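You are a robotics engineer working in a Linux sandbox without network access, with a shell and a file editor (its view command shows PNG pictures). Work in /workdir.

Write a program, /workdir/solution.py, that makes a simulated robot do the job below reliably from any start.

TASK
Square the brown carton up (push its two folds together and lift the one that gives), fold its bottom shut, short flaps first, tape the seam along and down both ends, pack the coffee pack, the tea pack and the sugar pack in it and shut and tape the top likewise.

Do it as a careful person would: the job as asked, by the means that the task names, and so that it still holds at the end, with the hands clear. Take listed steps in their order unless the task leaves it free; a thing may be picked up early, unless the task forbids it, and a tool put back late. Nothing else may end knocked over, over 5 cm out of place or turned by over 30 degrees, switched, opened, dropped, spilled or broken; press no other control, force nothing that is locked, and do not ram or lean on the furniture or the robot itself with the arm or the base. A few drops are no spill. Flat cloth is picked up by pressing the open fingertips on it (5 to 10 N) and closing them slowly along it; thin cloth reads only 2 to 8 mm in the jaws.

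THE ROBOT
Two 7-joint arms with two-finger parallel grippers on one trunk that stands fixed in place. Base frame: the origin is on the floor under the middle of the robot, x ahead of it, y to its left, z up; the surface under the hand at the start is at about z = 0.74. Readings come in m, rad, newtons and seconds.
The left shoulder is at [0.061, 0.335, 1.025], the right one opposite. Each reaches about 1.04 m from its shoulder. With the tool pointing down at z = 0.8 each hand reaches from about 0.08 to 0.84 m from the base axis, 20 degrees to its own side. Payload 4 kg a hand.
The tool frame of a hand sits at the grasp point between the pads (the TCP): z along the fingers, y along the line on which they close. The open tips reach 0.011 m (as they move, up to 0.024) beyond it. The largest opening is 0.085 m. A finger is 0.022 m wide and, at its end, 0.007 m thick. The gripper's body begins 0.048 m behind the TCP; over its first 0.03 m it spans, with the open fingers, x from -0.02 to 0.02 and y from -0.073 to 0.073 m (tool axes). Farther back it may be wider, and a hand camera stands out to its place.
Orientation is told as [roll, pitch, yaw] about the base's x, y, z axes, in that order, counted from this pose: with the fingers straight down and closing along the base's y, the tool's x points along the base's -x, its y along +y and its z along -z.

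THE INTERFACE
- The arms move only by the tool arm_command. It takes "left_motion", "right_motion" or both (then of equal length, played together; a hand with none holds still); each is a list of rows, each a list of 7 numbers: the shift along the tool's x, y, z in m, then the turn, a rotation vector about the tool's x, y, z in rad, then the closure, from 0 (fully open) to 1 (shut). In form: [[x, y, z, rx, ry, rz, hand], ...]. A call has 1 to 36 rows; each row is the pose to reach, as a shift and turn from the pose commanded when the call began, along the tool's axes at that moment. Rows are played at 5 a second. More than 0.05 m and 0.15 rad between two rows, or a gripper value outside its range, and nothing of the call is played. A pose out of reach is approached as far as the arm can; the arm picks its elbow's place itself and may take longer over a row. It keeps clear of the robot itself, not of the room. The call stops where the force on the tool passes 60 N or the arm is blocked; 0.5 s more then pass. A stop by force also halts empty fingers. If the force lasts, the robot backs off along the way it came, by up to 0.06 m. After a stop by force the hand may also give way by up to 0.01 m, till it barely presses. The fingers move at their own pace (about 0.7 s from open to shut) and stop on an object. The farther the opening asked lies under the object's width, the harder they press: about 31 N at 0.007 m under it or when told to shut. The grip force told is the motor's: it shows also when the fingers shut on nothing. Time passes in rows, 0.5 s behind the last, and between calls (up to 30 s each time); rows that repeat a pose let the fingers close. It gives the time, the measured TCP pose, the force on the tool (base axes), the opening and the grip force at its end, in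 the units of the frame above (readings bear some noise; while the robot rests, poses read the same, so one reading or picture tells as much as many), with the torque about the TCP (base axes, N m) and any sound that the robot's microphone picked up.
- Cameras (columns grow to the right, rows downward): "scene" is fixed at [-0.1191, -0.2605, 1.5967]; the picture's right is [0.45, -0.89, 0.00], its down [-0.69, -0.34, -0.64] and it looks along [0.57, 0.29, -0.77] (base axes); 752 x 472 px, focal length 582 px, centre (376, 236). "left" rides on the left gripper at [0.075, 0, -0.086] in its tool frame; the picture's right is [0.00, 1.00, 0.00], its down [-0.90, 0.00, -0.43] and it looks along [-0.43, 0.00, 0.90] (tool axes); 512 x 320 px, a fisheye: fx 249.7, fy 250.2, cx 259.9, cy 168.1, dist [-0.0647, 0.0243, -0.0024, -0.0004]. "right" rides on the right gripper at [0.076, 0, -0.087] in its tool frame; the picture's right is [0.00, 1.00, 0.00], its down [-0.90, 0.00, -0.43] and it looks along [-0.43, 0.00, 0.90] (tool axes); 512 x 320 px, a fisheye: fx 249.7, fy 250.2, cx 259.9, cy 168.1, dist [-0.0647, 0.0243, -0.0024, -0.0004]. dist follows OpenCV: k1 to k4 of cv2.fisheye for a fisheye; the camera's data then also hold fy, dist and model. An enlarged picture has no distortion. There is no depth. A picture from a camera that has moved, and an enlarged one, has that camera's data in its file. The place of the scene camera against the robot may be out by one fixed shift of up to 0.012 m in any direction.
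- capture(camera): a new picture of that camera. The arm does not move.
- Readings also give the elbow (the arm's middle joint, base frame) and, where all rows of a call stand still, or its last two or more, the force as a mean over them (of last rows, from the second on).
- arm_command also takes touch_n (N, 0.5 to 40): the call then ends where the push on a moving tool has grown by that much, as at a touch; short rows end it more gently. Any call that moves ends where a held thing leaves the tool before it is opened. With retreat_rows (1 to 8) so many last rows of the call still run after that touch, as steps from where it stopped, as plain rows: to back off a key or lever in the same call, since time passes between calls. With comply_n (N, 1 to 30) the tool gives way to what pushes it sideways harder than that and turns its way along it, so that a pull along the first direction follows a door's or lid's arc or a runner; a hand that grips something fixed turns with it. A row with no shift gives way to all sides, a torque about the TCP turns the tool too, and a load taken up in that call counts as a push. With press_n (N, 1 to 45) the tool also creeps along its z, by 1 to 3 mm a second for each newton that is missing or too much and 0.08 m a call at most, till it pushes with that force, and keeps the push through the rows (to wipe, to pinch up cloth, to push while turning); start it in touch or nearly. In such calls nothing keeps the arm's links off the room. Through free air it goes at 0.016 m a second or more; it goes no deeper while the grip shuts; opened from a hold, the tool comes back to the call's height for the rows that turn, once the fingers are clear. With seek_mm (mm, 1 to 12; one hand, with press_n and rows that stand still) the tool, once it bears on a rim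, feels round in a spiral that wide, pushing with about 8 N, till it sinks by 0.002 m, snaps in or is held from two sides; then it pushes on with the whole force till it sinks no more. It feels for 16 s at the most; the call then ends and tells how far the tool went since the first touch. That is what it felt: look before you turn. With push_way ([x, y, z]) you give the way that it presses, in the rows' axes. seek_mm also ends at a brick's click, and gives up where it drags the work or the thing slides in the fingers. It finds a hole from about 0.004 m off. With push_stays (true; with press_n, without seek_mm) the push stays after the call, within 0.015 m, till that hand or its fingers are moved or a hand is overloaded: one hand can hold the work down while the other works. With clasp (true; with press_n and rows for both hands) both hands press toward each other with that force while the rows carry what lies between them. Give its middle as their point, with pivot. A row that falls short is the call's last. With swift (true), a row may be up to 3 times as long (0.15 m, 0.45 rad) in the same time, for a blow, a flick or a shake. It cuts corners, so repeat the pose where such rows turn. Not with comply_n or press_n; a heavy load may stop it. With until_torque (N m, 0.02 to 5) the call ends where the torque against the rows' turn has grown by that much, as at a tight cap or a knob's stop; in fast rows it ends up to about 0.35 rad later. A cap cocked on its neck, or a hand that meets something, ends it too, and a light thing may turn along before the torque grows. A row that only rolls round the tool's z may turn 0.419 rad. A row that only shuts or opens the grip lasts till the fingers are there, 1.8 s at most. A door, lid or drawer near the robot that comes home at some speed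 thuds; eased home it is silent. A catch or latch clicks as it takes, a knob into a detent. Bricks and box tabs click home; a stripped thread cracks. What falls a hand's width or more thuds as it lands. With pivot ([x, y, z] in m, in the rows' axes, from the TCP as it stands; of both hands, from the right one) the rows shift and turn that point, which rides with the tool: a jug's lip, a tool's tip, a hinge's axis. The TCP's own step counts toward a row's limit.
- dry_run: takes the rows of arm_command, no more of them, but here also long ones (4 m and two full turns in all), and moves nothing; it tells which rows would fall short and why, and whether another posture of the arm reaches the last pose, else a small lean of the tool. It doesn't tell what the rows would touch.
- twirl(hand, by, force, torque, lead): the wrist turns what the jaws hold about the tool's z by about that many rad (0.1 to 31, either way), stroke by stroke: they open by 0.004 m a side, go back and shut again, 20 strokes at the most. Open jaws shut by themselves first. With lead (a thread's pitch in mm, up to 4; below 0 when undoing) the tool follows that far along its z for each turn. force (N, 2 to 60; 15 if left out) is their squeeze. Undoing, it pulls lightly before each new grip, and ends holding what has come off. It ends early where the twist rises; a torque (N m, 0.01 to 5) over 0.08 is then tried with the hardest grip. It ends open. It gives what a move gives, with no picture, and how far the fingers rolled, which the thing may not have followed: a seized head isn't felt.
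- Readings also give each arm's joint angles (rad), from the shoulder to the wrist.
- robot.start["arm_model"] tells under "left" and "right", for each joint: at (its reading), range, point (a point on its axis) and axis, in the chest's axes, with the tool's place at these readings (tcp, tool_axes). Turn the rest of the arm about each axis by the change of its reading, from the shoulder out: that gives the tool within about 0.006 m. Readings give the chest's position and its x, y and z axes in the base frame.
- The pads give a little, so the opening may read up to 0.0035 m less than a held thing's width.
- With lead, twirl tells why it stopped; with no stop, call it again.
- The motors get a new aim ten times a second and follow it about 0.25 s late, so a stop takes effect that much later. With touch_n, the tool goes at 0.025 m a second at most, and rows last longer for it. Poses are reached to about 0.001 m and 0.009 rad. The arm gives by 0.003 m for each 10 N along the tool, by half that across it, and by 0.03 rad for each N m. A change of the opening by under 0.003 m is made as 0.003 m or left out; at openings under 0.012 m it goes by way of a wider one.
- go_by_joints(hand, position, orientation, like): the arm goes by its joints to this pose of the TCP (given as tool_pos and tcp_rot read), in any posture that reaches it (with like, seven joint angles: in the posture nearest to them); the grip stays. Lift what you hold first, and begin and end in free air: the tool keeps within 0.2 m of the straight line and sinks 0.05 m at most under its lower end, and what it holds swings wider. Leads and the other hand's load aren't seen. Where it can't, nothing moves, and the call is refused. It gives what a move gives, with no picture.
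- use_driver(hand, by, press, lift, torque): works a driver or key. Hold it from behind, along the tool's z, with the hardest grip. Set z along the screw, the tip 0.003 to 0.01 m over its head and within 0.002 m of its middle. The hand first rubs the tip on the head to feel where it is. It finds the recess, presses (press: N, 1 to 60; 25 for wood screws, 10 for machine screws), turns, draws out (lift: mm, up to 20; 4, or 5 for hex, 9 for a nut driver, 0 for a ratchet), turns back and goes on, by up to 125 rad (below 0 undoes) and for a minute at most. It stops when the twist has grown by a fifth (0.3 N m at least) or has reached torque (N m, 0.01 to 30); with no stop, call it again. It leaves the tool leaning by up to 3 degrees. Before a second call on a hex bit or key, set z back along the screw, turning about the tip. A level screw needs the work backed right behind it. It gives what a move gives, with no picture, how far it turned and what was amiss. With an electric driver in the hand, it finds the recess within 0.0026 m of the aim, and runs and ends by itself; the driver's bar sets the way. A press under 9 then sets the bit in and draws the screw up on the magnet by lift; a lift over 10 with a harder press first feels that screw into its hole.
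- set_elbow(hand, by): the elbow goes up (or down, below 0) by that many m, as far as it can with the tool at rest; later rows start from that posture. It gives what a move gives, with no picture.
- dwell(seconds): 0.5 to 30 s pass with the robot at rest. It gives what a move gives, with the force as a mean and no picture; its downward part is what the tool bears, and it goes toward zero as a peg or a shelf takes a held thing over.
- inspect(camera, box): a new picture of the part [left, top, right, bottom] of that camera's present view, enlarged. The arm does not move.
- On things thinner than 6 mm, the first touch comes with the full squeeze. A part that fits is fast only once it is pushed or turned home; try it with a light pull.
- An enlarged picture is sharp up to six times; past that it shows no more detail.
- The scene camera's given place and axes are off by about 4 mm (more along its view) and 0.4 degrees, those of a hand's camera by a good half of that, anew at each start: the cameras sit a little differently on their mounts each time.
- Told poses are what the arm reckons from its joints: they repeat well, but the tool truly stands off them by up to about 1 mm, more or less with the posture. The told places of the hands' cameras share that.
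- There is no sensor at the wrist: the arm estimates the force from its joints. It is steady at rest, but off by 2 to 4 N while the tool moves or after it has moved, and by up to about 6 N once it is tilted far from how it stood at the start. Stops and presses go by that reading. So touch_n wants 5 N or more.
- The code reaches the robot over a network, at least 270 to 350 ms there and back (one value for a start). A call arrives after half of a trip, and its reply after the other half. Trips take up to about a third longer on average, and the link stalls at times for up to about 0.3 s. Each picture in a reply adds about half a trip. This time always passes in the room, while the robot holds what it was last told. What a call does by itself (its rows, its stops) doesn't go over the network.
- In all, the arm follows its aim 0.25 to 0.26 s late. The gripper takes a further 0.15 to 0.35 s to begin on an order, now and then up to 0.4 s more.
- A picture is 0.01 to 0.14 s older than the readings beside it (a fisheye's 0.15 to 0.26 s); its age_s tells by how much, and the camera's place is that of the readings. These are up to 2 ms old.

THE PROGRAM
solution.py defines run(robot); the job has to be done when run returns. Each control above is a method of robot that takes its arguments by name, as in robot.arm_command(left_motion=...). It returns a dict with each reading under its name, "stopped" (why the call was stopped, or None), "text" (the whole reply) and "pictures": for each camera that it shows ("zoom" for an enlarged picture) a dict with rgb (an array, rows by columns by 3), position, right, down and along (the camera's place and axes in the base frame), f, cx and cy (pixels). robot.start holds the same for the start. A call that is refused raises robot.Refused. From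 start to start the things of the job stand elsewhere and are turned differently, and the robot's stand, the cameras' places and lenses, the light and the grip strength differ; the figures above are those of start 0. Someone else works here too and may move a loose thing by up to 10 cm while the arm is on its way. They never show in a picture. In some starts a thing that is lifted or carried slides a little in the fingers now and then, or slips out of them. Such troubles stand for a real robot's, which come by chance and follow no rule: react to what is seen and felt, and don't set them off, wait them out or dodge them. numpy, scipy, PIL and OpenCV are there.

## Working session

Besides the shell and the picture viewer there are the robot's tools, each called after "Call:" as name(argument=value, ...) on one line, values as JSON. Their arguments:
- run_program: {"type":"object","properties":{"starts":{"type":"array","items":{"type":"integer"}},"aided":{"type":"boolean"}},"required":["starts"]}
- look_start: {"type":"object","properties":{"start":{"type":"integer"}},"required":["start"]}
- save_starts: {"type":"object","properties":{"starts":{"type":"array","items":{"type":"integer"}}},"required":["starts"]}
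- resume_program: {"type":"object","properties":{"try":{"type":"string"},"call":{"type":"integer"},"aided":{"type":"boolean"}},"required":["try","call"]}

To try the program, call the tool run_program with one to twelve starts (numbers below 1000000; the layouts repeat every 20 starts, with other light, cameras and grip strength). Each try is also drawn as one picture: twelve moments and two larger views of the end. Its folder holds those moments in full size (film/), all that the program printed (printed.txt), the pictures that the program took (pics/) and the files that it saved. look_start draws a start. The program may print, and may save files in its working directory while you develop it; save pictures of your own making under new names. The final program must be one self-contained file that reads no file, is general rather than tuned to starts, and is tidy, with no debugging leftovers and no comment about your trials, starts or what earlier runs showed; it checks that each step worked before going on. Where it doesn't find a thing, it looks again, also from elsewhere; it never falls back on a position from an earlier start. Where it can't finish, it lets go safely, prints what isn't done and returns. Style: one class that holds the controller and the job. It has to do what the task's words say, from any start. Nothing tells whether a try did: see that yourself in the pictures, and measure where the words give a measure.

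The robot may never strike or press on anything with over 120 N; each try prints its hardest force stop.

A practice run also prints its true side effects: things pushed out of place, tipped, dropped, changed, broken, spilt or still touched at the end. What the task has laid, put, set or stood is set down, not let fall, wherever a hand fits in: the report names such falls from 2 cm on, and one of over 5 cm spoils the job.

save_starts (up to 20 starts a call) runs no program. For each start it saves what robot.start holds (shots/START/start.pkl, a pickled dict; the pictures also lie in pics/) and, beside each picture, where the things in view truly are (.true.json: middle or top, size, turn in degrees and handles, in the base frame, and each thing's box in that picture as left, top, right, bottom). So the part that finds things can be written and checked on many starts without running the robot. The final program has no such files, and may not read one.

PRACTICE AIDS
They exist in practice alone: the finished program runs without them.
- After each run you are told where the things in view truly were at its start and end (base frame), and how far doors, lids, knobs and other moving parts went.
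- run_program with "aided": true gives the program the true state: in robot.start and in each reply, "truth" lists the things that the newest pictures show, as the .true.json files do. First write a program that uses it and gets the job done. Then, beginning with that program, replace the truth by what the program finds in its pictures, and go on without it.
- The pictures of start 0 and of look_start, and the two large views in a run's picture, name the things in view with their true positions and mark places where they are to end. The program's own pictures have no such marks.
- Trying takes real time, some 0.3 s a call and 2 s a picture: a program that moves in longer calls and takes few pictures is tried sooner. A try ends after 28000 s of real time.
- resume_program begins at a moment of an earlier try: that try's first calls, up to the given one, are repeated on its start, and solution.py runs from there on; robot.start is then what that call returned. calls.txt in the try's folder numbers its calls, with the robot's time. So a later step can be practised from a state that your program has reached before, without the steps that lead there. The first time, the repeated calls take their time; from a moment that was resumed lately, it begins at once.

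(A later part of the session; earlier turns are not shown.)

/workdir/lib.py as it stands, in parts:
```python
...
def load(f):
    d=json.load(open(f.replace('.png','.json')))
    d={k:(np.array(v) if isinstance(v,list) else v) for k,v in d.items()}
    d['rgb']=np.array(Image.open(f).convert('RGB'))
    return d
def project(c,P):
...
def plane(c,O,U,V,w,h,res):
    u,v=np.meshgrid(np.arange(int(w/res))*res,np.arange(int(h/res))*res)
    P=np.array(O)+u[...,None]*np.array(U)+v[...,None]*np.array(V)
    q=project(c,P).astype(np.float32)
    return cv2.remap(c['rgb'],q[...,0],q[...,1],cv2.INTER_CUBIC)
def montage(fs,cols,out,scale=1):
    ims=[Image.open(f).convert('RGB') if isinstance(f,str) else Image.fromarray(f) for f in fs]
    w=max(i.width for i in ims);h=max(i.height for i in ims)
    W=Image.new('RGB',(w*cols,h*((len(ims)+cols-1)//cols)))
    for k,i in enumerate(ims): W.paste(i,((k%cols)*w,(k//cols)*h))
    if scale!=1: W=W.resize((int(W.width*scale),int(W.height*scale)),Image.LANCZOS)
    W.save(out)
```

Call:
run_program(starts=[0,2,3,11,15,18], aided=true)

```text
start 0: the program ran to its end; ended at 77 s after 24 calls; force stops 0; side effects: none; picture: runs/035_start0/film.png
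truly, at the start (base frame, m): brown carton middle [0.347, 0.003, 0.742], turned -96.0 degrees; coffee pack middle [0.525, 0.168, 0.76], turned -167.0 degrees; brown carton inside top [0.303, 0.008, 0.813], turned -96.0 degrees; tea pack middle [0.363, 0.199, 0.759], turned -129.0 degrees; sugar pack middle [0.533, 0.271, 0.756], turned 118.0 degrees; setting leaflet middle [0.734, 0.63, 0.873], turned -90.0 degrees; serving board middle [0.43, 0.515, 0.748], turned -90.0 degrees; brown carton back top flap middle [0.417, -0.146, 0.751], turned to 0.0 degrees (shut 90.0, open 0.0); brown carton front top flap middle [0.433, -0.007, 0.742], turned to 0.0 degrees (shut 90.0, open 0.0); brown carton left top flap middle [0.432, 0.024, 0.748], turned to 0.0 degrees (shut 90.0, open 0.0); brown carton back wall middle [0.331, -0.136, 0.751], turned to 178.0 degrees (shut 90.0, open 0.0); carton leaflet middle [0.706, -0.095, 0.873], turned -94.0 degrees; brown carton left wall middle [0.35, 0.033, 0.748], turned to 2.0 degrees (shut 90.0, open 0.0); brown carton back bottom flap middle [0.245, -0.126, 0.751], turned to 0.0 degrees (shut 90.0, open 0.0); brown carton left bottom flap middle [0.268, 0.042, 0.748], turned to 0.0 degrees (shut 90.0, open 0.0); brown carton front bottom flap middle [0.261, 0.013, 0.742], turned to 0.0 degrees (shut 90.0, open 0.0)
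truly, at the end (base frame, m): brown carton middle [0.347, 0.003, 0.742], turned -96.0 degrees; coffee pack middle [0.525, 0.168, 0.76], turned -167.0 degrees; brown carton inside top [0.303, 0.008, 0.813], turned -96.0 degrees; tea pack middle [0.363, 0.199, 0.759], turned -129.0 degrees; sugar pack middle [0.533, 0.271, 0.756], turned 118.0 degrees; red tape gun middle [0.405, -0.36, 0.769], turned 6.0 degrees; brown carton left top flap middle [0.432, 0.024, 0.748], turned to 0.0 degrees (shut 90.0, open 0.0); serving board middle [0.43, 0.515, 0.748], turned -90.0 degrees; brown carton left wall middle [0.35, 0.033, 0.748], turned to 2.0 degrees (shut 90.0, open 0.0); brown carton front top flap middle [0.433, -0.007, 0.742], turned to 0.0 degrees (shut 90.0, open 0.0)
truly, parts that move: brown carton back top flap turns from 90 (shut) to 0 (open) degrees: 0 at the start, 0 to 0 on the way, 0 at the end; brown carton front top flap turns from 90 (shut) to 0 (open) degrees: 0 at the start, 0 to 0 on the way, 0 at the end; brown carton left top flap turns from 90 (shut) to 0 (open) degrees: 0 at the start, 0 to 0 on the way, 0 at the end; brown carton back wall turns from 90 (shut) to 0 (open) degrees: 178 at the start, 178 to 178 on the way, 178 at the end; brown carton left wall turns from 90 (shut) to 0 (open) degrees: 2 at the start, 2 to 2 on the way, 2 at the end; brown carton back bottom flap turns from 90 (shut) to 0 (open) degrees: 0 at the start, 0 to 0 on the way, 0 at the end; brown carton left bottom flap turns from 90 (shut) to 0 (open) degrees: 0 at the start, 0 to 0 on the way, 0 at the end; brown carton front bottom flap turns from 90 (shut) to 0 (open) degrees: 0 at the start, 0 to 0 on the way, 0 at the end

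start 2: the program ran to its end; ended at 74 s after 24 calls; force stops 0; side effects: none; picture: runs/035_start2/film.png
truly, at the start (base frame, m): brown carton middle [0.597, -0.014, 0.742], turned -86.0 degrees; coffee pack middle [0.437, 0.176, 0.76], turned 91.0 degrees; brown carton inside top [0.552, -0.017, 0.813], turned -86.0 degrees; tea pack middle [0.696, 0.23, 0.759], turned -75.0 degrees; sugar pack middle [0.563, 0.228, 0.756], turned -179.0 degrees; brown carton back bottom flap middle [0.52, -0.16, 0.751], turned to 0.0 degrees (shut 90.0, open 0.0); brown carton front bottom flap middle [0.511, -0.02, 0.742], turned to 0.0 degrees (shut 90.0, open 0.0); brown carton left bottom flap middle [0.513, 0.01, 0.748], turned to 0.0 degrees (shut 90.0, open 0.0); brown carton right bottom flap middle [0.526, -0.189, 0.744], turned to -0.0 degrees (shut 90.0, open 0.0); brown carton back wall middle [0.607, -0.154, 0.751], turned to 178.0 degrees (shut 90.0, open 0.0); brown carton left wall middle [0.595, 0.016, 0.748], turned to 2.0 degrees (shut 90.0, open 0.0); brown carton right wall middle [0.609, -0.184, 0.744], turned to 2.0 degrees (shut 90.0, open 0.0); serving board middle [0.58, 0.515, 0.748], turned -90.0 degrees; red tape gun middle [0.537, -0.336, 0.769], turned 3.0 degrees; brown carton back top flap middle [0.693, -0.148, 0.751], turned to 0.0 degrees (shut 90.0, open 0.0); brown carton left top flap middle [0.677, 0.022, 0.748], turned to 0.0 degrees (shut 90.0, open 0.0)
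truly, at the end (base frame, m): brown carton middle [0.597, -0.014, 0.742], turned -86.0 degrees; coffee pack middle [0.437, 0.176, 0.76], turned 91.0 degrees; brown carton inside top [0.552, -0.017, 0.813], turned -86.0 degrees; tea pack middle [0.696, 0.23, 0.759], turned -75.0 degrees; sugar pack middle [0.563, 0.228, 0.756], turned -179.0 degrees; red tape gun middle [0.537, -0.336, 0.769], turned 3.0 degrees; brown carton left wall middle [0.595, 0.016, 0.748], turned to 2.0 degrees (shut 90.0, open 0.0); brown carton left bottom flap middle [0.513, 0.01, 0.748], turned to 0.0 degrees (shut 90.0, open 0.0); brown carton left top flap middle [0.677, 0.022, 0.748], turned to 0.0 degrees (shut 90.0, open 0.0); brown carton front bottom flap middle [0.511, -0.02, 0.742], turned to 0.0 degrees (shut 90.0, open 0.0); brown carton front top flap middle [0.683, -0.008, 0.742], turned to 0.0 degrees (shut 90.0, open 0.0); serving board middle [0.58, 0.515, 0.748], turned -90.0 degrees; brown carton right bottom flap middle [0.526, -0.189, 0.744], turned to -0.0 degrees (shut 90.0, open 0.0); brown carton back bottom flap middle [0.52, -0.16, 0.751], turned to 0.0 degrees (shut 90.0, open 0.0); brown carton back wall middle [0.607, -0.154, 0.751], turned to 178.0 degrees (shut 90.0, open 0.0)
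truly, parts that move: brown carton back bottom flap turns from 90 (shut) to 0 (open) degrees: 0 at the start, 0 to 0 on the way, 0 at the end; brown carton front bottom flap turns from 90 (shut) to 0 (open) degrees: 0 at the start, 0 to 0 on the way, 0 at the end; brown carton left bottom flap turns from 90 (shut) to 0 (open) degrees: 0 at the start, 0 to 0 on the way, 0 at the end; brown carton right bottom flap turns from 90 (shut) to 0 (open) degrees: -0 at the start, -0 to -0 on the way, -0 at the end; brown carton back wall turns from 90 (shut) to 0 (open) degrees: 178 at the start, 178 to 178 on the way, 178 at the end; brown carton left wall turns from 90 (shut) to 0 (open) degrees: 2 at the start, 2 to 2 on the way, 2 at the end; brown carton right wall turns from 90 (shut) to 0 (open) degrees: 2 at the start, 2 to 2 on the way, 2 at the end; brown carton back top flap turns from 90 (shut) to 0 (open) degrees: 0 at the start, 0 to 0 on the way, 0 at the end

start 3: the program ran to its end; ended at 66 s after 24 calls; force stops 0; side effects: none; picture: runs/035_start3/film.png
truly, at the start (base frame, m): brown carton middle [0.479, -0.249, 0.742], turned -82.0 degrees; coffee pack middle [0.444, 0.13, 0.76], turned -164.0 degrees; brown carton inside top [0.434, -0.256, 0.813], turned -82.0 degrees; tea pack middle [0.608, -0.086, 0.759], turned 145.0 degrees; sugar pack middle [0.475, -0.058, 0.756], turned 156.0 degrees; brown carton back wall middle [0.499, -0.388, 0.751], turned to 178.0 degrees (shut 90.0, open 0.0); brown carton back bottom flap middle [0.413, -0.4, 0.751], turned to 0.0 degrees (shut 90.0, open 0.0); brown carton back top flap middle [0.584, -0.375, 0.751], turned to 0.0 degrees (shut 90.0, open 0.0); red tape gun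 middle [0.521, -0.583, 0.769], turned 1.0 degrees; brown carton front bottom flap middle [0.393, -0.261, 0.742], turned to 0.0 degrees (shut 90.0, open 0.0); brown carton left wall middle [0.474, -0.219, 0.748], turned to 2.0 degrees (shut 90.0, open 0.0); brown carton front top flap middle [0.564, -0.237, 0.742], turned to 0.0 degrees (shut 90.0, open 0.0); brown carton left bottom flap middle [0.393, -0.231, 0.748], turned to 0.0 degrees (shut 90.0, open 0.0); brown carton left top flap middle [0.556, -0.208, 0.748], turned to 0.0 degrees (shut 90.0, open 0.0); carton leaflet middle [0.826, -0.232, 0.873], turned -91.0 degrees; serving board middle [0.53, 0.365, 0.748], turned -90.0 degrees
truly, at the end (base frame, m): brown carton middle [0.479, -0.249, 0.742], turned -82.0 degrees; coffee pack middle [0.444, 0.13, 0.76], turned -164.0 degrees; brown carton inside top [0.434, -0.256, 0.813], turned -82.0 degrees; tea pack middle [0.608, -0.086, 0.759], turned 145.0 degrees; sugar pack middle [0.475, -0.058, 0.756], turned 156.0 degrees; brown carton left wall middle [0.474, -0.219, 0.748], turned to 2.0 degrees (shut 90.0, open 0.0); brown carton left top flap middle [0.556, -0.208, 0.748], turned to 0.0 degrees (shut 90.0, open 0.0); brown carton left bottom flap middle [0.393, -0.231, 0.748], turned to 0.0 degrees (shut 90.0, open 0.0); brown carton front top flap middle [0.564, -0.237, 0.742], turned to 0.0 degrees (shut 90.0, open 0.0); red tape gun middle [0.521, -0.583, 0.769], turned 1.0 degrees; brown carton front bottom flap middle [0.393, -0.261, 0.742], turned to 0.0 degrees (shut 90.0, open 0.0); brown carton back wall middle [0.499, -0.388, 0.751], turned to 178.0 degrees (shut 90.0, open 0.0); brown carton back bottom flap middle [0.413, -0.4, 0.751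], turned to 0.0 degrees (shut 90.0, open 0.0); carton leaflet middle [0.826, -0.232, 0.873], turned -91.0 degrees
truly, parts that move: brown carton back wall turns from 90 (shut) to 0 (open) degrees: 178 at the start, 178 to 178 on the way, 178 at the end; brown carton back bottom flap turns from 90 (shut) to 0 (open) degrees: 0 at the start, 0 to 0 on the way, 0 at the end; brown carton back top flap turns from 90 (shut) to 0 (open) degrees: 0 at the start, 0 to 0 on the way, 0 at the end; brown carton front bottom flap turns from 90 (shut) to 0 (open) degrees: 0 at the start, 0 to 0 on the way, 0 at the end; brown carton left wall turns from 90 (shut) to 0 (open) degrees: 2 at the start, 2 to 2 on the way, 2 at the end; brown carton front top flap turns from 90 (shut) to 0 (open) degrees: 0 at the start, 0 to 0 on the way, 0 at the end; brown carton left bottom flap turns from 90 (shut) to 0 (open) degrees: 0 at the start, 0 to 0 on the way, 0 at the end; brown carton left top flap turns from 90 (shut) to 0 (open) degrees: 0 at the start, 0 to 0 on the way, 0 at the end
reach left [ 0.4  0.9 -0.9  0.6  0.7  1.7  2.8] 0.75

start 11: the program ran to its end; ended at 88 s after 24 calls; force stops 0; side effects: none; picture: runs/035_start11/film.png
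truly, at the start (base frame, m): coffee pack middle [0.476, 0.044, 0.76], turned -29.0 degrees; brown carton inside top [0.609, -0.11, 0.813], turned -131.0 degrees; tea pack middle [0.638, 0.1, 0.759], turned -83.0 degrees; sugar pack middle [0.743, 0.047, 0.756], turned 76.0 degrees; brown carton back wall middle [0.55, -0.244, 0.751], turned to 178.0 degrees (shut 90.0, open 0.0); brown carton back top flap middle [0.615, -0.301, 0.751], turned to 0.0 degrees (shut 90.0, open 0.0); brown carton back bottom flap middle [0.485, -0.187, 0.751], turned to 0.0 degrees (shut 90.0, open 0.0); brown carton front top flap middle [0.707, -0.196, 0.742], turned to 0.0 degrees (shut 90.0, open 0.0); brown carton left wall middle [0.662, -0.116, 0.748], turned to 2.0 degrees (shut 90.0, open 0.0); brown carton left top flap middle [0.724, -0.171, 0.748], turned to 0.0 degrees (shut 90.0, open 0.0); red tape gun middle [0.599, -0.511, 0.769], turned 10.0 degrees; brown carton front bottom flap middle [0.578, -0.082, 0.742], turned to 0.0 degrees (shut 90.0, open 0.0); brown carton left bottom flap middle [0.6, -0.062, 0.748], turned to 0.0 degrees (shut 90.0, open 0.0); serving board middle [0.63, 0.365, 0.748], turned -90.0 degrees; carton leaflet middle [0.896, -0.244, 0.873], turned -96.0 degrees
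truly, at the end (base frame, m): brown carton middle [0.643, -0.139, 0.742], turned -131.0 degrees; coffee pack middle [0.476, 0.044, 0.76], turned -29.0 degrees; brown carton inside top [0.609, -0.11, 0.813], turned -131.0 degrees; tea pack middle [0.638, 0.1, 0.759], turned -83.0 degrees; sugar pack middle [0.743, 0.047, 0.756], turned 76.0 degrees; brown carton left bottom flap middle [0.6, -0.062, 0.748], turned to 0.0 degrees (shut 90.0, open 0.0); brown carton left wall middle [0.662, -0.116, 0.748], turned to 2.0 degrees (shut 90.0, open 0.0); brown carton front bottom flap middle [0.578, -0.082, 0.742], turned to 0.0 degrees (shut 90.0, open 0.0); red tape gun middle [0.599, -0.511, 0.769], turned 10.0 degrees; brown carton left top flap middle [0.724, -0.171, 0.748], turned to 0.0 degrees (shut 90.0, open 0.0); brown carton front top flap middle [0.707, -0.196, 0.742], turned to 0.0 degrees (shut 90.0, open 0.0); serving board middle [0.63, 0.365, 0.748], turned -90.0 degrees; carton leaflet middle [0.896, -0.244, 0.873], turned -96.0 degrees; brown carton back bottom flap middle [0.485, -0.187, 0.751], turned to 0.0 degrees (shut 90.0, open 0.0)
truly, parts that move: brown carton back wall turns from 90 (shut) to 0 (open) degrees: 178 at the start, 178 to 178 on the way, 178 at the end; brown carton back top flap turns from 90 (shut) to 0 (open) degrees: 0 at the start, 0 to 0 on the way, 0 at the end; brown carton back bottom flap turns from 90 (shut) to 0 (open) degrees: 0 at the start, 0 to 0 on the way, 0 at the end; brown carton front top flap turns from 90 (shut) to 0 (open) degrees: 0 at the start, 0 to 0 on the way, 0 at the end; brown carton left wall turns from 90 (shut) to 0 (open) degrees: 2 at the start, 2 to 2 on the way, 2 at the end; brown carton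 left top flap turns from 90 (shut) to 0 (open) degrees: 0 at the start, 0 to 0 on the way, 0 at the end; brown carton front bottom flap turns from 90 (shut) to 0 (open) degrees: 0 at the start, 0 to 0 on the way, 0 at the end; brown carton left bottom flap turns from 90 (shut) to 0 (open) degrees: 0 at the start, 0 to 0 on the way, 0 at the end

start 15: the program ran to its end; ended at 87 s after 24 calls; force stops 0; side effects: none; picture: runs/035_start15/film.png
truly, at the start (base frame, m): brown carton middle [0.444, -0.155, 0.742], turned -100.0 degrees; coffee pack middle [0.368, 0.005, 0.76], turned 171.0 degrees; brown carton inside top [0.4, -0.147, 0.813], turned -100.0 degrees; tea pack middle [0.556, 0.065, 0.759], turned -80.0 degrees; sugar pack middle [0.346, 0.099, 0.756], turned 10.0 degrees; brown carton back top flap middle [0.505, -0.307, 0.751], turned to 0.0 degrees (shut 90.0, open 0.0); brown carton right top flap middle [0.496, -0.336, 0.744], turned to -0.0 degrees (shut 90.0, open 0.0); brown carton back wall middle [0.42, -0.292, 0.751], turned to 178.0 degrees (shut 90.0, open 0.0); brown carton right wall middle [0.415, -0.322, 0.744], turned to 2.0 degrees (shut 90.0, open 0.0); carton leaflet middle [0.752, -0.384, 0.873], turned -89.0 degrees; red tape gun middle [0.466, -0.589, 0.769], turned 12.0 degrees; brown carton right bottom flap middle [0.334, -0.308, 0.744], turned to -0.0 degrees (shut 90.0, open 0.0); brown carton back bottom flap middle [0.335, -0.278, 0.751], turned to 0.0 degrees (shut 90.0, open 0.0); brown carton front top flap middle [0.529, -0.169, 0.742], turned to 0.0 degrees (shut 90.0, open 0.0); serving board middle [0.48, 0.315, 0.748], turned -90.0 degrees; brown carton left top flap middle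 [0.53, -0.139, 0.748], turned to 0.0 degrees (shut 90.0, open 0.0)
truly, at the end (base frame, m): brown carton middle [0.444, -0.155, 0.742], turned -100.0 degrees; coffee pack middle [0.368, 0.005, 0.76], turned 171.0 degrees; brown carton inside top [0.4, -0.147, 0.813], turned -100.0 degrees; tea pack middle [0.556, 0.065, 0.759], turned -80.0 degrees; sugar pack middle [0.346, 0.099, 0.756], turned 10.0 degrees; brown carton left bottom flap middle [0.368, -0.111, 0.748], turned to 0.0 degrees (shut 90.0, open 0.0); red tape gun middle [0.466, -0.589, 0.769], turned 12.0 degrees; brown carton left wall middle [0.449, -0.125, 0.748], turned to 2.0 degrees (shut 90.0, open 0.0); brown carton front bottom flap middle [0.359, -0.14, 0.742], turned to 0.0 degrees (shut 90.0, open 0.0); serving board middle [0.48, 0.315, 0.748], turned -90.0 degrees; brown carton left top flap middle [0.53, -0.139, 0.748], turned to 0.0 degrees (shut 90.0, open 0.0)
truly, parts that move: brown carton back top flap turns from 90 (shut) to 0 (open) degrees: 0 at the start, 0 to 0 on the way, 0 at the end; brown carton right top flap turns from 90 (shut) to 0 (open) degrees: -0 at the start, -0 to -0 on the way, -0 at the end; brown carton back wall turns from 90 (shut) to 0 (open) degrees: 178 at the start, 178 to 178 on the way, 178 at the end; brown carton right wall turns from 90 (shut) to 0 (open) degrees: 2 at the start, 2 to 2 on the way, 2 at the end; brown carton right bottom flap turns from 90 (shut) to 0 (open) degrees: -0 at the start, -0 to -0 on the way, -0 at the end; brown carton back bottom flap turns from 90 (shut) to 0 (open) degrees: 0 at the start, 0 to 0 on the way, 0 at the end; brown carton front top flap turns from 90 (shut) to 0 (open) degrees: 0 at the start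, 0 to 0 on the way, 0 at the end; brown carton left top flap turns from 90 (shut) to 0 (open) degrees: 0 at the start, 0 to 0 on the way, 0 at the end

start 18: the program ran to its end; ended at 80 s after 24 calls; force stops 0; side effects: none; picture: runs/035_start18/film.png
truly, at the start (base frame, m): brown carton middle [0.442, -0.145, 0.742], turned -87.0 degrees; coffee pack middle [0.277, 0.098, 0.76], turned 50.0 degrees; brown carton inside top [0.398, -0.147, 0.813], turned -87.0 degrees; tea pack middle [0.392, 0.074, 0.759], turned 136.0 degrees; sugar pack middle [0.576, 0.069, 0.756], turned 178.0 degrees; brown carton back wall middle [0.449, -0.284, 0.751], turned to 178.0 degrees (shut 90.0, open 0.0); brown carton back top flap middle [0.535, -0.28, 0.751], turned to 0.0 degrees (shut 90.0, open 0.0); brown carton back bottom flap middle [0.363, -0.289, 0.751], turned to 0.0 degrees (shut 90.0, open 0.0); brown carton left top flap middle [0.523, -0.111, 0.748], turned to 0.0 degrees (shut 90.0, open 0.0); carton leaflet middle [0.701, -0.279, 0.873], turned -91.0 degrees; brown carton left wall middle [0.441, -0.115, 0.748], turned to 2.0 degrees (shut 90.0, open 0.0); brown carton front top flap middle [0.529, -0.14, 0.742], turned to 0.0 degrees (shut 90.0, open 0.0); brown carton front bottom flap middle [0.356, -0.149, 0.742], turned to 0.0 degrees (shut 90.0, open 0.0); red tape gun middle [0.423, -0.515, 0.769], turned -9.0 degrees; brown carton left bottom flap middle [0.358, -0.119, 0.748], turned to 0.0 degrees (shut 90.0, open 0.0); serving board middle [0.43, 0.365, 0.748], turned -90.0 degrees
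truly, at the end (base frame, m): brown carton middle [0.442, -0.145, 0.742], turned -87.0 degrees; coffee pack middle [0.277, 0.098, 0.76], turned 50.0 degrees; brown carton inside top [0.398, -0.147, 0.813], turned -87.0 degrees; tea pack middle [0.392, 0.074, 0.759], turned 136.0 degrees; sugar pack middle [0.576, 0.069, 0.756], turned 178.0 degrees; brown carton left top flap middle [0.523, -0.111, 0.748], turned to 0.0 degrees (shut 90.0, open 0.0); red tape gun middle [0.423, -0.515, 0.769], turned -9.0 degrees; brown carton front top flap middle [0.529, -0.14, 0.742], turned to 0.0 degrees (shut 90.0, open 0.0); brown carton left wall middle [0.441, -0.115, 0.748], turned to 2.0 degrees (shut 90.0, open 0.0); brown carton left bottom flap middle [0.358, -0.119, 0.748], turned to 0.0 degrees (shut 90.0, open 0.0); carton leaflet middle [0.701, -0.279, 0.873], turned -91.0 degrees; brown carton front bottom flap middle [0.356, -0.149, 0.742], turned to 0.0 degrees (shut 90.0, open 0.0)
truly, parts that move: brown carton back wall turns from 90 (shut) to 0 (open) degrees: 178 at the start, 178 to 178 on the way, 178 at the end; brown carton back top flap turns from 90 (shut) to 0 (open) degrees: 0 at the start, 0 to 0 on the way, 0 at the end; brown carton back bottom flap turns from 90 (shut) to 0 (open) degrees: 0 at the start, 0 to 0 on the way, 0 at the end; brown carton left top flap turns from 90 (shut) to 0 (open) degrees: 0 at the start, 0 to 0 on the way, 0 at the end; brown carton left wall turns from 90 (shut) to 0 (open) degrees: 2 at the start, 2 to 2 on the way, 2 at the end; brown carton front top flap turns from 90 (shut) to 0 (open) degrees: 0 at the start, 0 to 0 on the way, 0 at the end; brown carton front bottom flap turns from 90 (shut) to 0 (open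) degrees: 0 at the start, 0 to 0 on the way, 0 at the end; brown carton left bottom flap turns from 90 (shut) to 0 (open) degrees: 0 at the start, 0 to 0 on the way, 0 at the end
```

```bash
cd /workdir; ls runs/035*/ runs/035*/pics
```

```text
runs/035_start0/:
calls.txt
film
film.png
log.pkl
pics
printed.txt
solution.py

runs/035_start0/pics:
000_left.json
000_left.png
000_right.json
000_right.png
000_scene.json
000_scene.png
006_left.json
006_left.png
007_right.json
007_right.png
009_left.json
009_left.png
010_right.json
010_right.png
015_right.json
015_right.png
020_left.json
020_left.png
025_left.json
025_left.png
030_left.json
030_left.png

runs/035_start11/:
calls.txt
film
film.png
log.pkl
pics
printed.txt
solution.py

runs/035_start11/pics:
000_left.json
000_left.png
000_right.json
000_right.png
000_scene.json
000_scene.png
006_left.json
006_left.png
007_right.json
007_right.png
009_left.json
009_left.png
010_right.json
010_right.png
014_right.json
014_right.png
019_left.json
019_left.png
024_left.json
024_left.png
029_left.json
029_left.png

runs/035_start15/:
calls.txt
film
film.png
log.pkl
pics
printed.txt
solution.py

runs/035_start15/pics:
000_left.json
000_left.png
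000_right.json
000_right.png
000_scene.json
000_scene.png
005_left.json
005_left.png
006_right.json
006_right.png
009_left.json
009_left.png
010_right.json
010_right.png
014_right.json
014_right.png
019_left.json
019_left.png
024_left.json
024_left.png
029_left.json
029_left.png

runs/035_start18/:
calls.txt
film
film.png
log.pkl
pics
printed.txt
solution.py

runs/035_start18/pics:
000_left.json
000_left.png
000_right.json
000_right.png
000_scene.json
000_scene.png
006_left.json
006_left.png
007_right.json
007_right.png
009_left.json
009_left.png
010_right.json
010_right.png
015_right.json
015_right.png
020_left.json
020_left.png
025_left.json
025_left.png
030_left.json
030_left.png

runs/035_start2/:
calls.txt
film
film.png
log.pkl
pics
printed.txt
solution.py

runs/035_start2/pics:
000_left.json
000_left.png
000_right.json
000_right.png
000_scene.json
000_scene.png
006_left.json
006_left.png
007_right.json
007_right.png
009_left.json
009_left.png
010_right.json
010_right.png
014_right.json
014_right.png
019_left.json
019_left.png
024_left.json
024_left.png
029_left.json
029_left.png

runs/035_start3/:
calls.txt
film
film.png
log.pkl
pics
printed.txt
solution.py

runs/035_start3/pics:
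000_left.json
000_left.png
000_right.json
000_right.png
000_scene.json
000_scene.png
005_left.json
005_left.png
006_right.json
006_right.png
009_left.json
009_left.png
010_right.json
010_right.png
014_right.json
014_right.png
019_left.json
019_left.png
024_left.json
024_left.png
029_left.json
029_left.png
```

```bash
cd /workdir
cat > tmp/m.py <<'EOF'
import pickle,glob
from lib import *
ims=[]
for n in (0,3,11,15):
    L=pickle.load(open(f'runs/035_start{n}/log.pkl','rb'))
    ims+=[L[i][2]['rgb'] for i in (0,2,1,3,4,6)]
montage(ims,4,'tmp/a.png',0.85)
EOF
./t tmp/m.py
```

```text
(no output)
```

View /workdir/tmp/a.png

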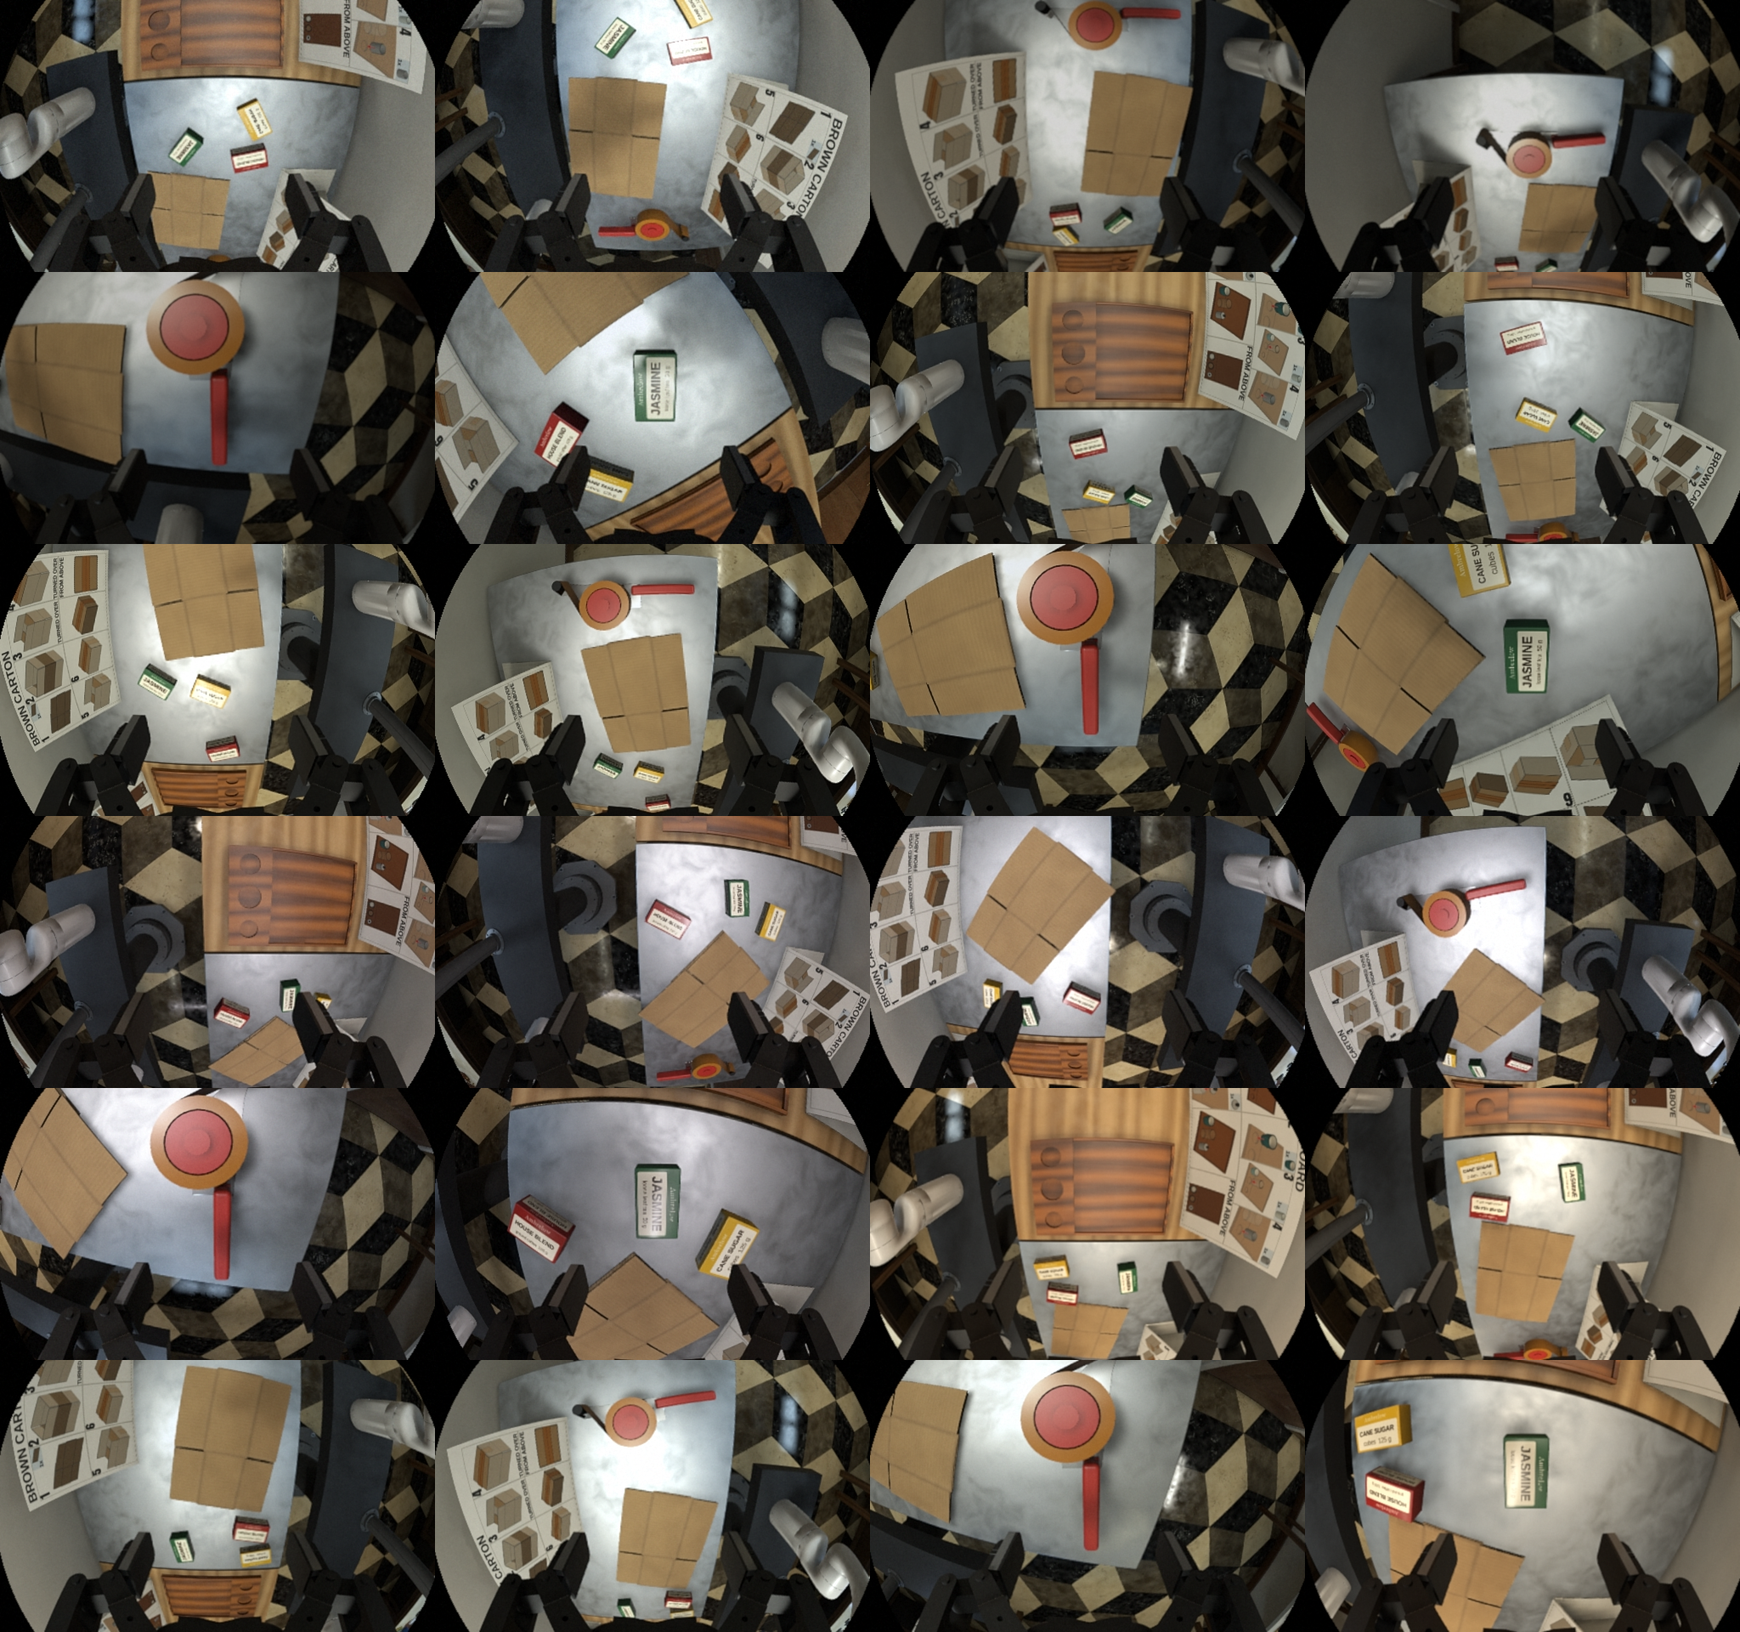

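```bash
cd /workdir && cat > tmp/m.py <<'EOF'
import pickle,glob
from lib import *
ims=[]
for n in (0,3,11,15,18,2):
    L=pickle.load(open(f'runs/035_start{n}/log.pkl','rb'))
    for i in (2,1):
        c=L[i][2]
        im=plane(c,(1.0,0.45,0.74),(0,-1,0),(-1,0,0),1.2,0.9,0.003)
        f=cv2.GaussianBlur(im.astype(np.float32),(0,0),1)+4
        w=(f[...,0]-f[...,2])/(f[...,0]+f[...,2])
        ims+=[im,cv2.applyColorMap(np.clip(128+w*128/0.2,0,255).astype(np.uint8),cv2.COLORMAP_TURBO)[...,::-1]]
montage(ims,4,'tmp/a.png',1)
EOF
./t tmp/m.py
```

```text
(no output)
```

View /workdir/tmp/a.png

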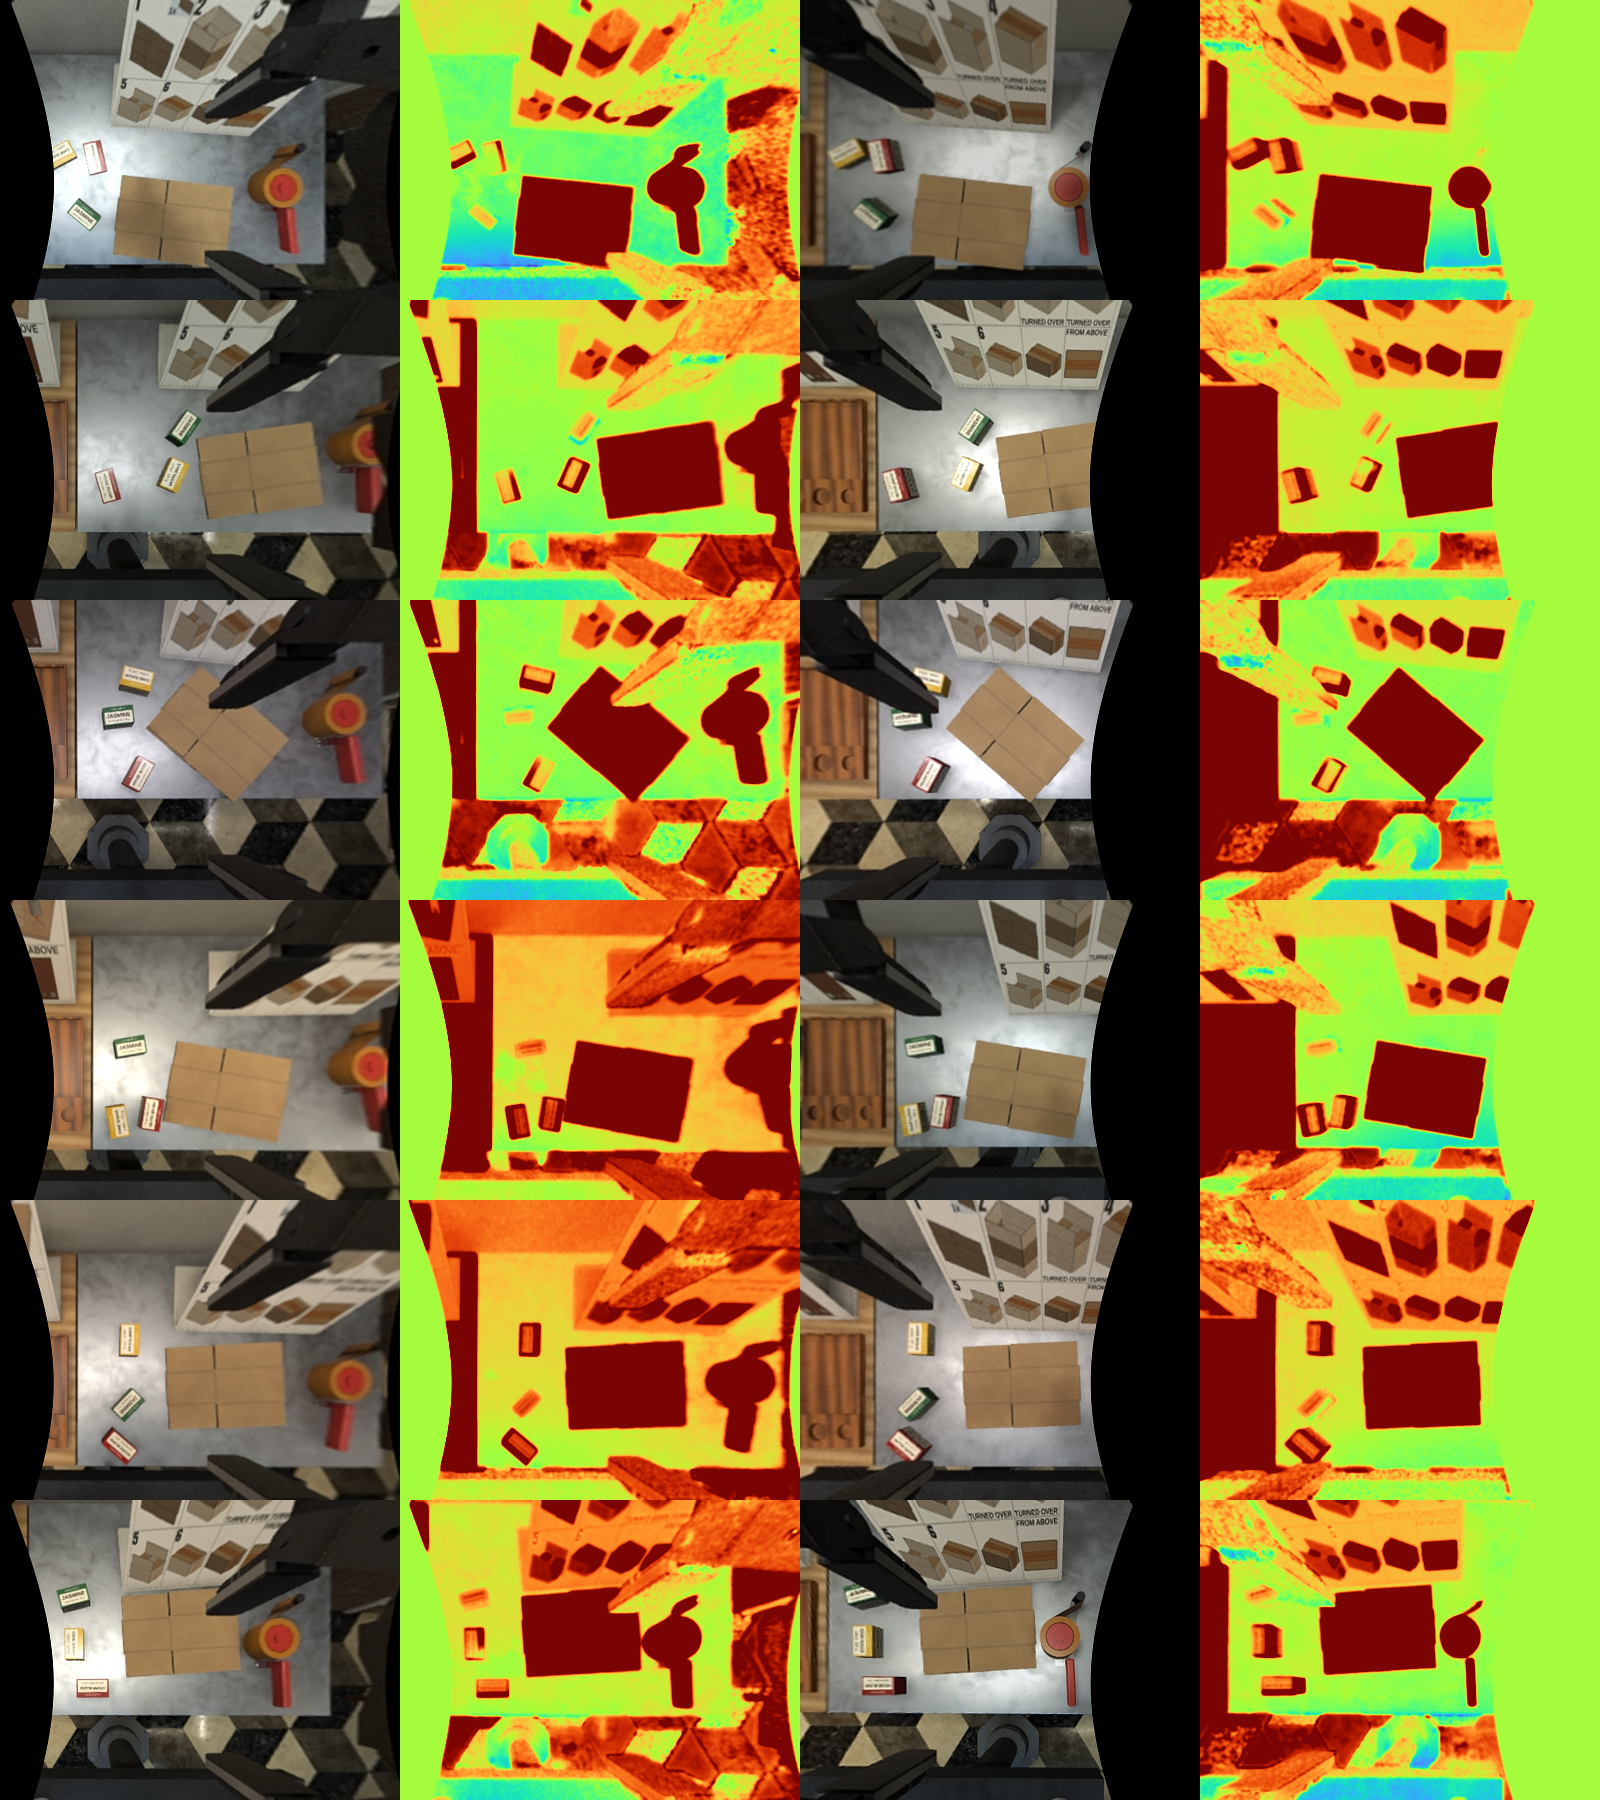

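```bash
cd /workdir && cat > tmp/m.py <<'EOF'
import pickle,glob
from lib import *
ims=[]
for n in (0,2,3,11,15,18):
    L=pickle.load(open(f'runs/035_start{n}/log.pkl','rb'))
    for tag,h,c,T in L[5:]:
        q=project(c,T[tag]['centre']).astype(int)
        im=c['rgb'][q[1]-62:q[1]+62,q[0]-46:q[0]+46]
        f=im.astype(np.float32)+3
        hsv=cv2.cvtColor(cv2.GaussianBlur(f,(0,0),0.7)/258,cv2.COLOR_RGB2HSV)
        s=np.clip(hsv[...,1]*3,0,1); v=cv2.cvtColor(np.dstack([hsv[...,0],np.ones_like(s),s]),cv2.COLOR_HSV2RGB)
        ims+=[im,(v*255).astype(np.uint8)]
montage(ims,12,'tmp/a.png',1.6)
EOF
./t tmp/m.py
```

```text
(no output)
```

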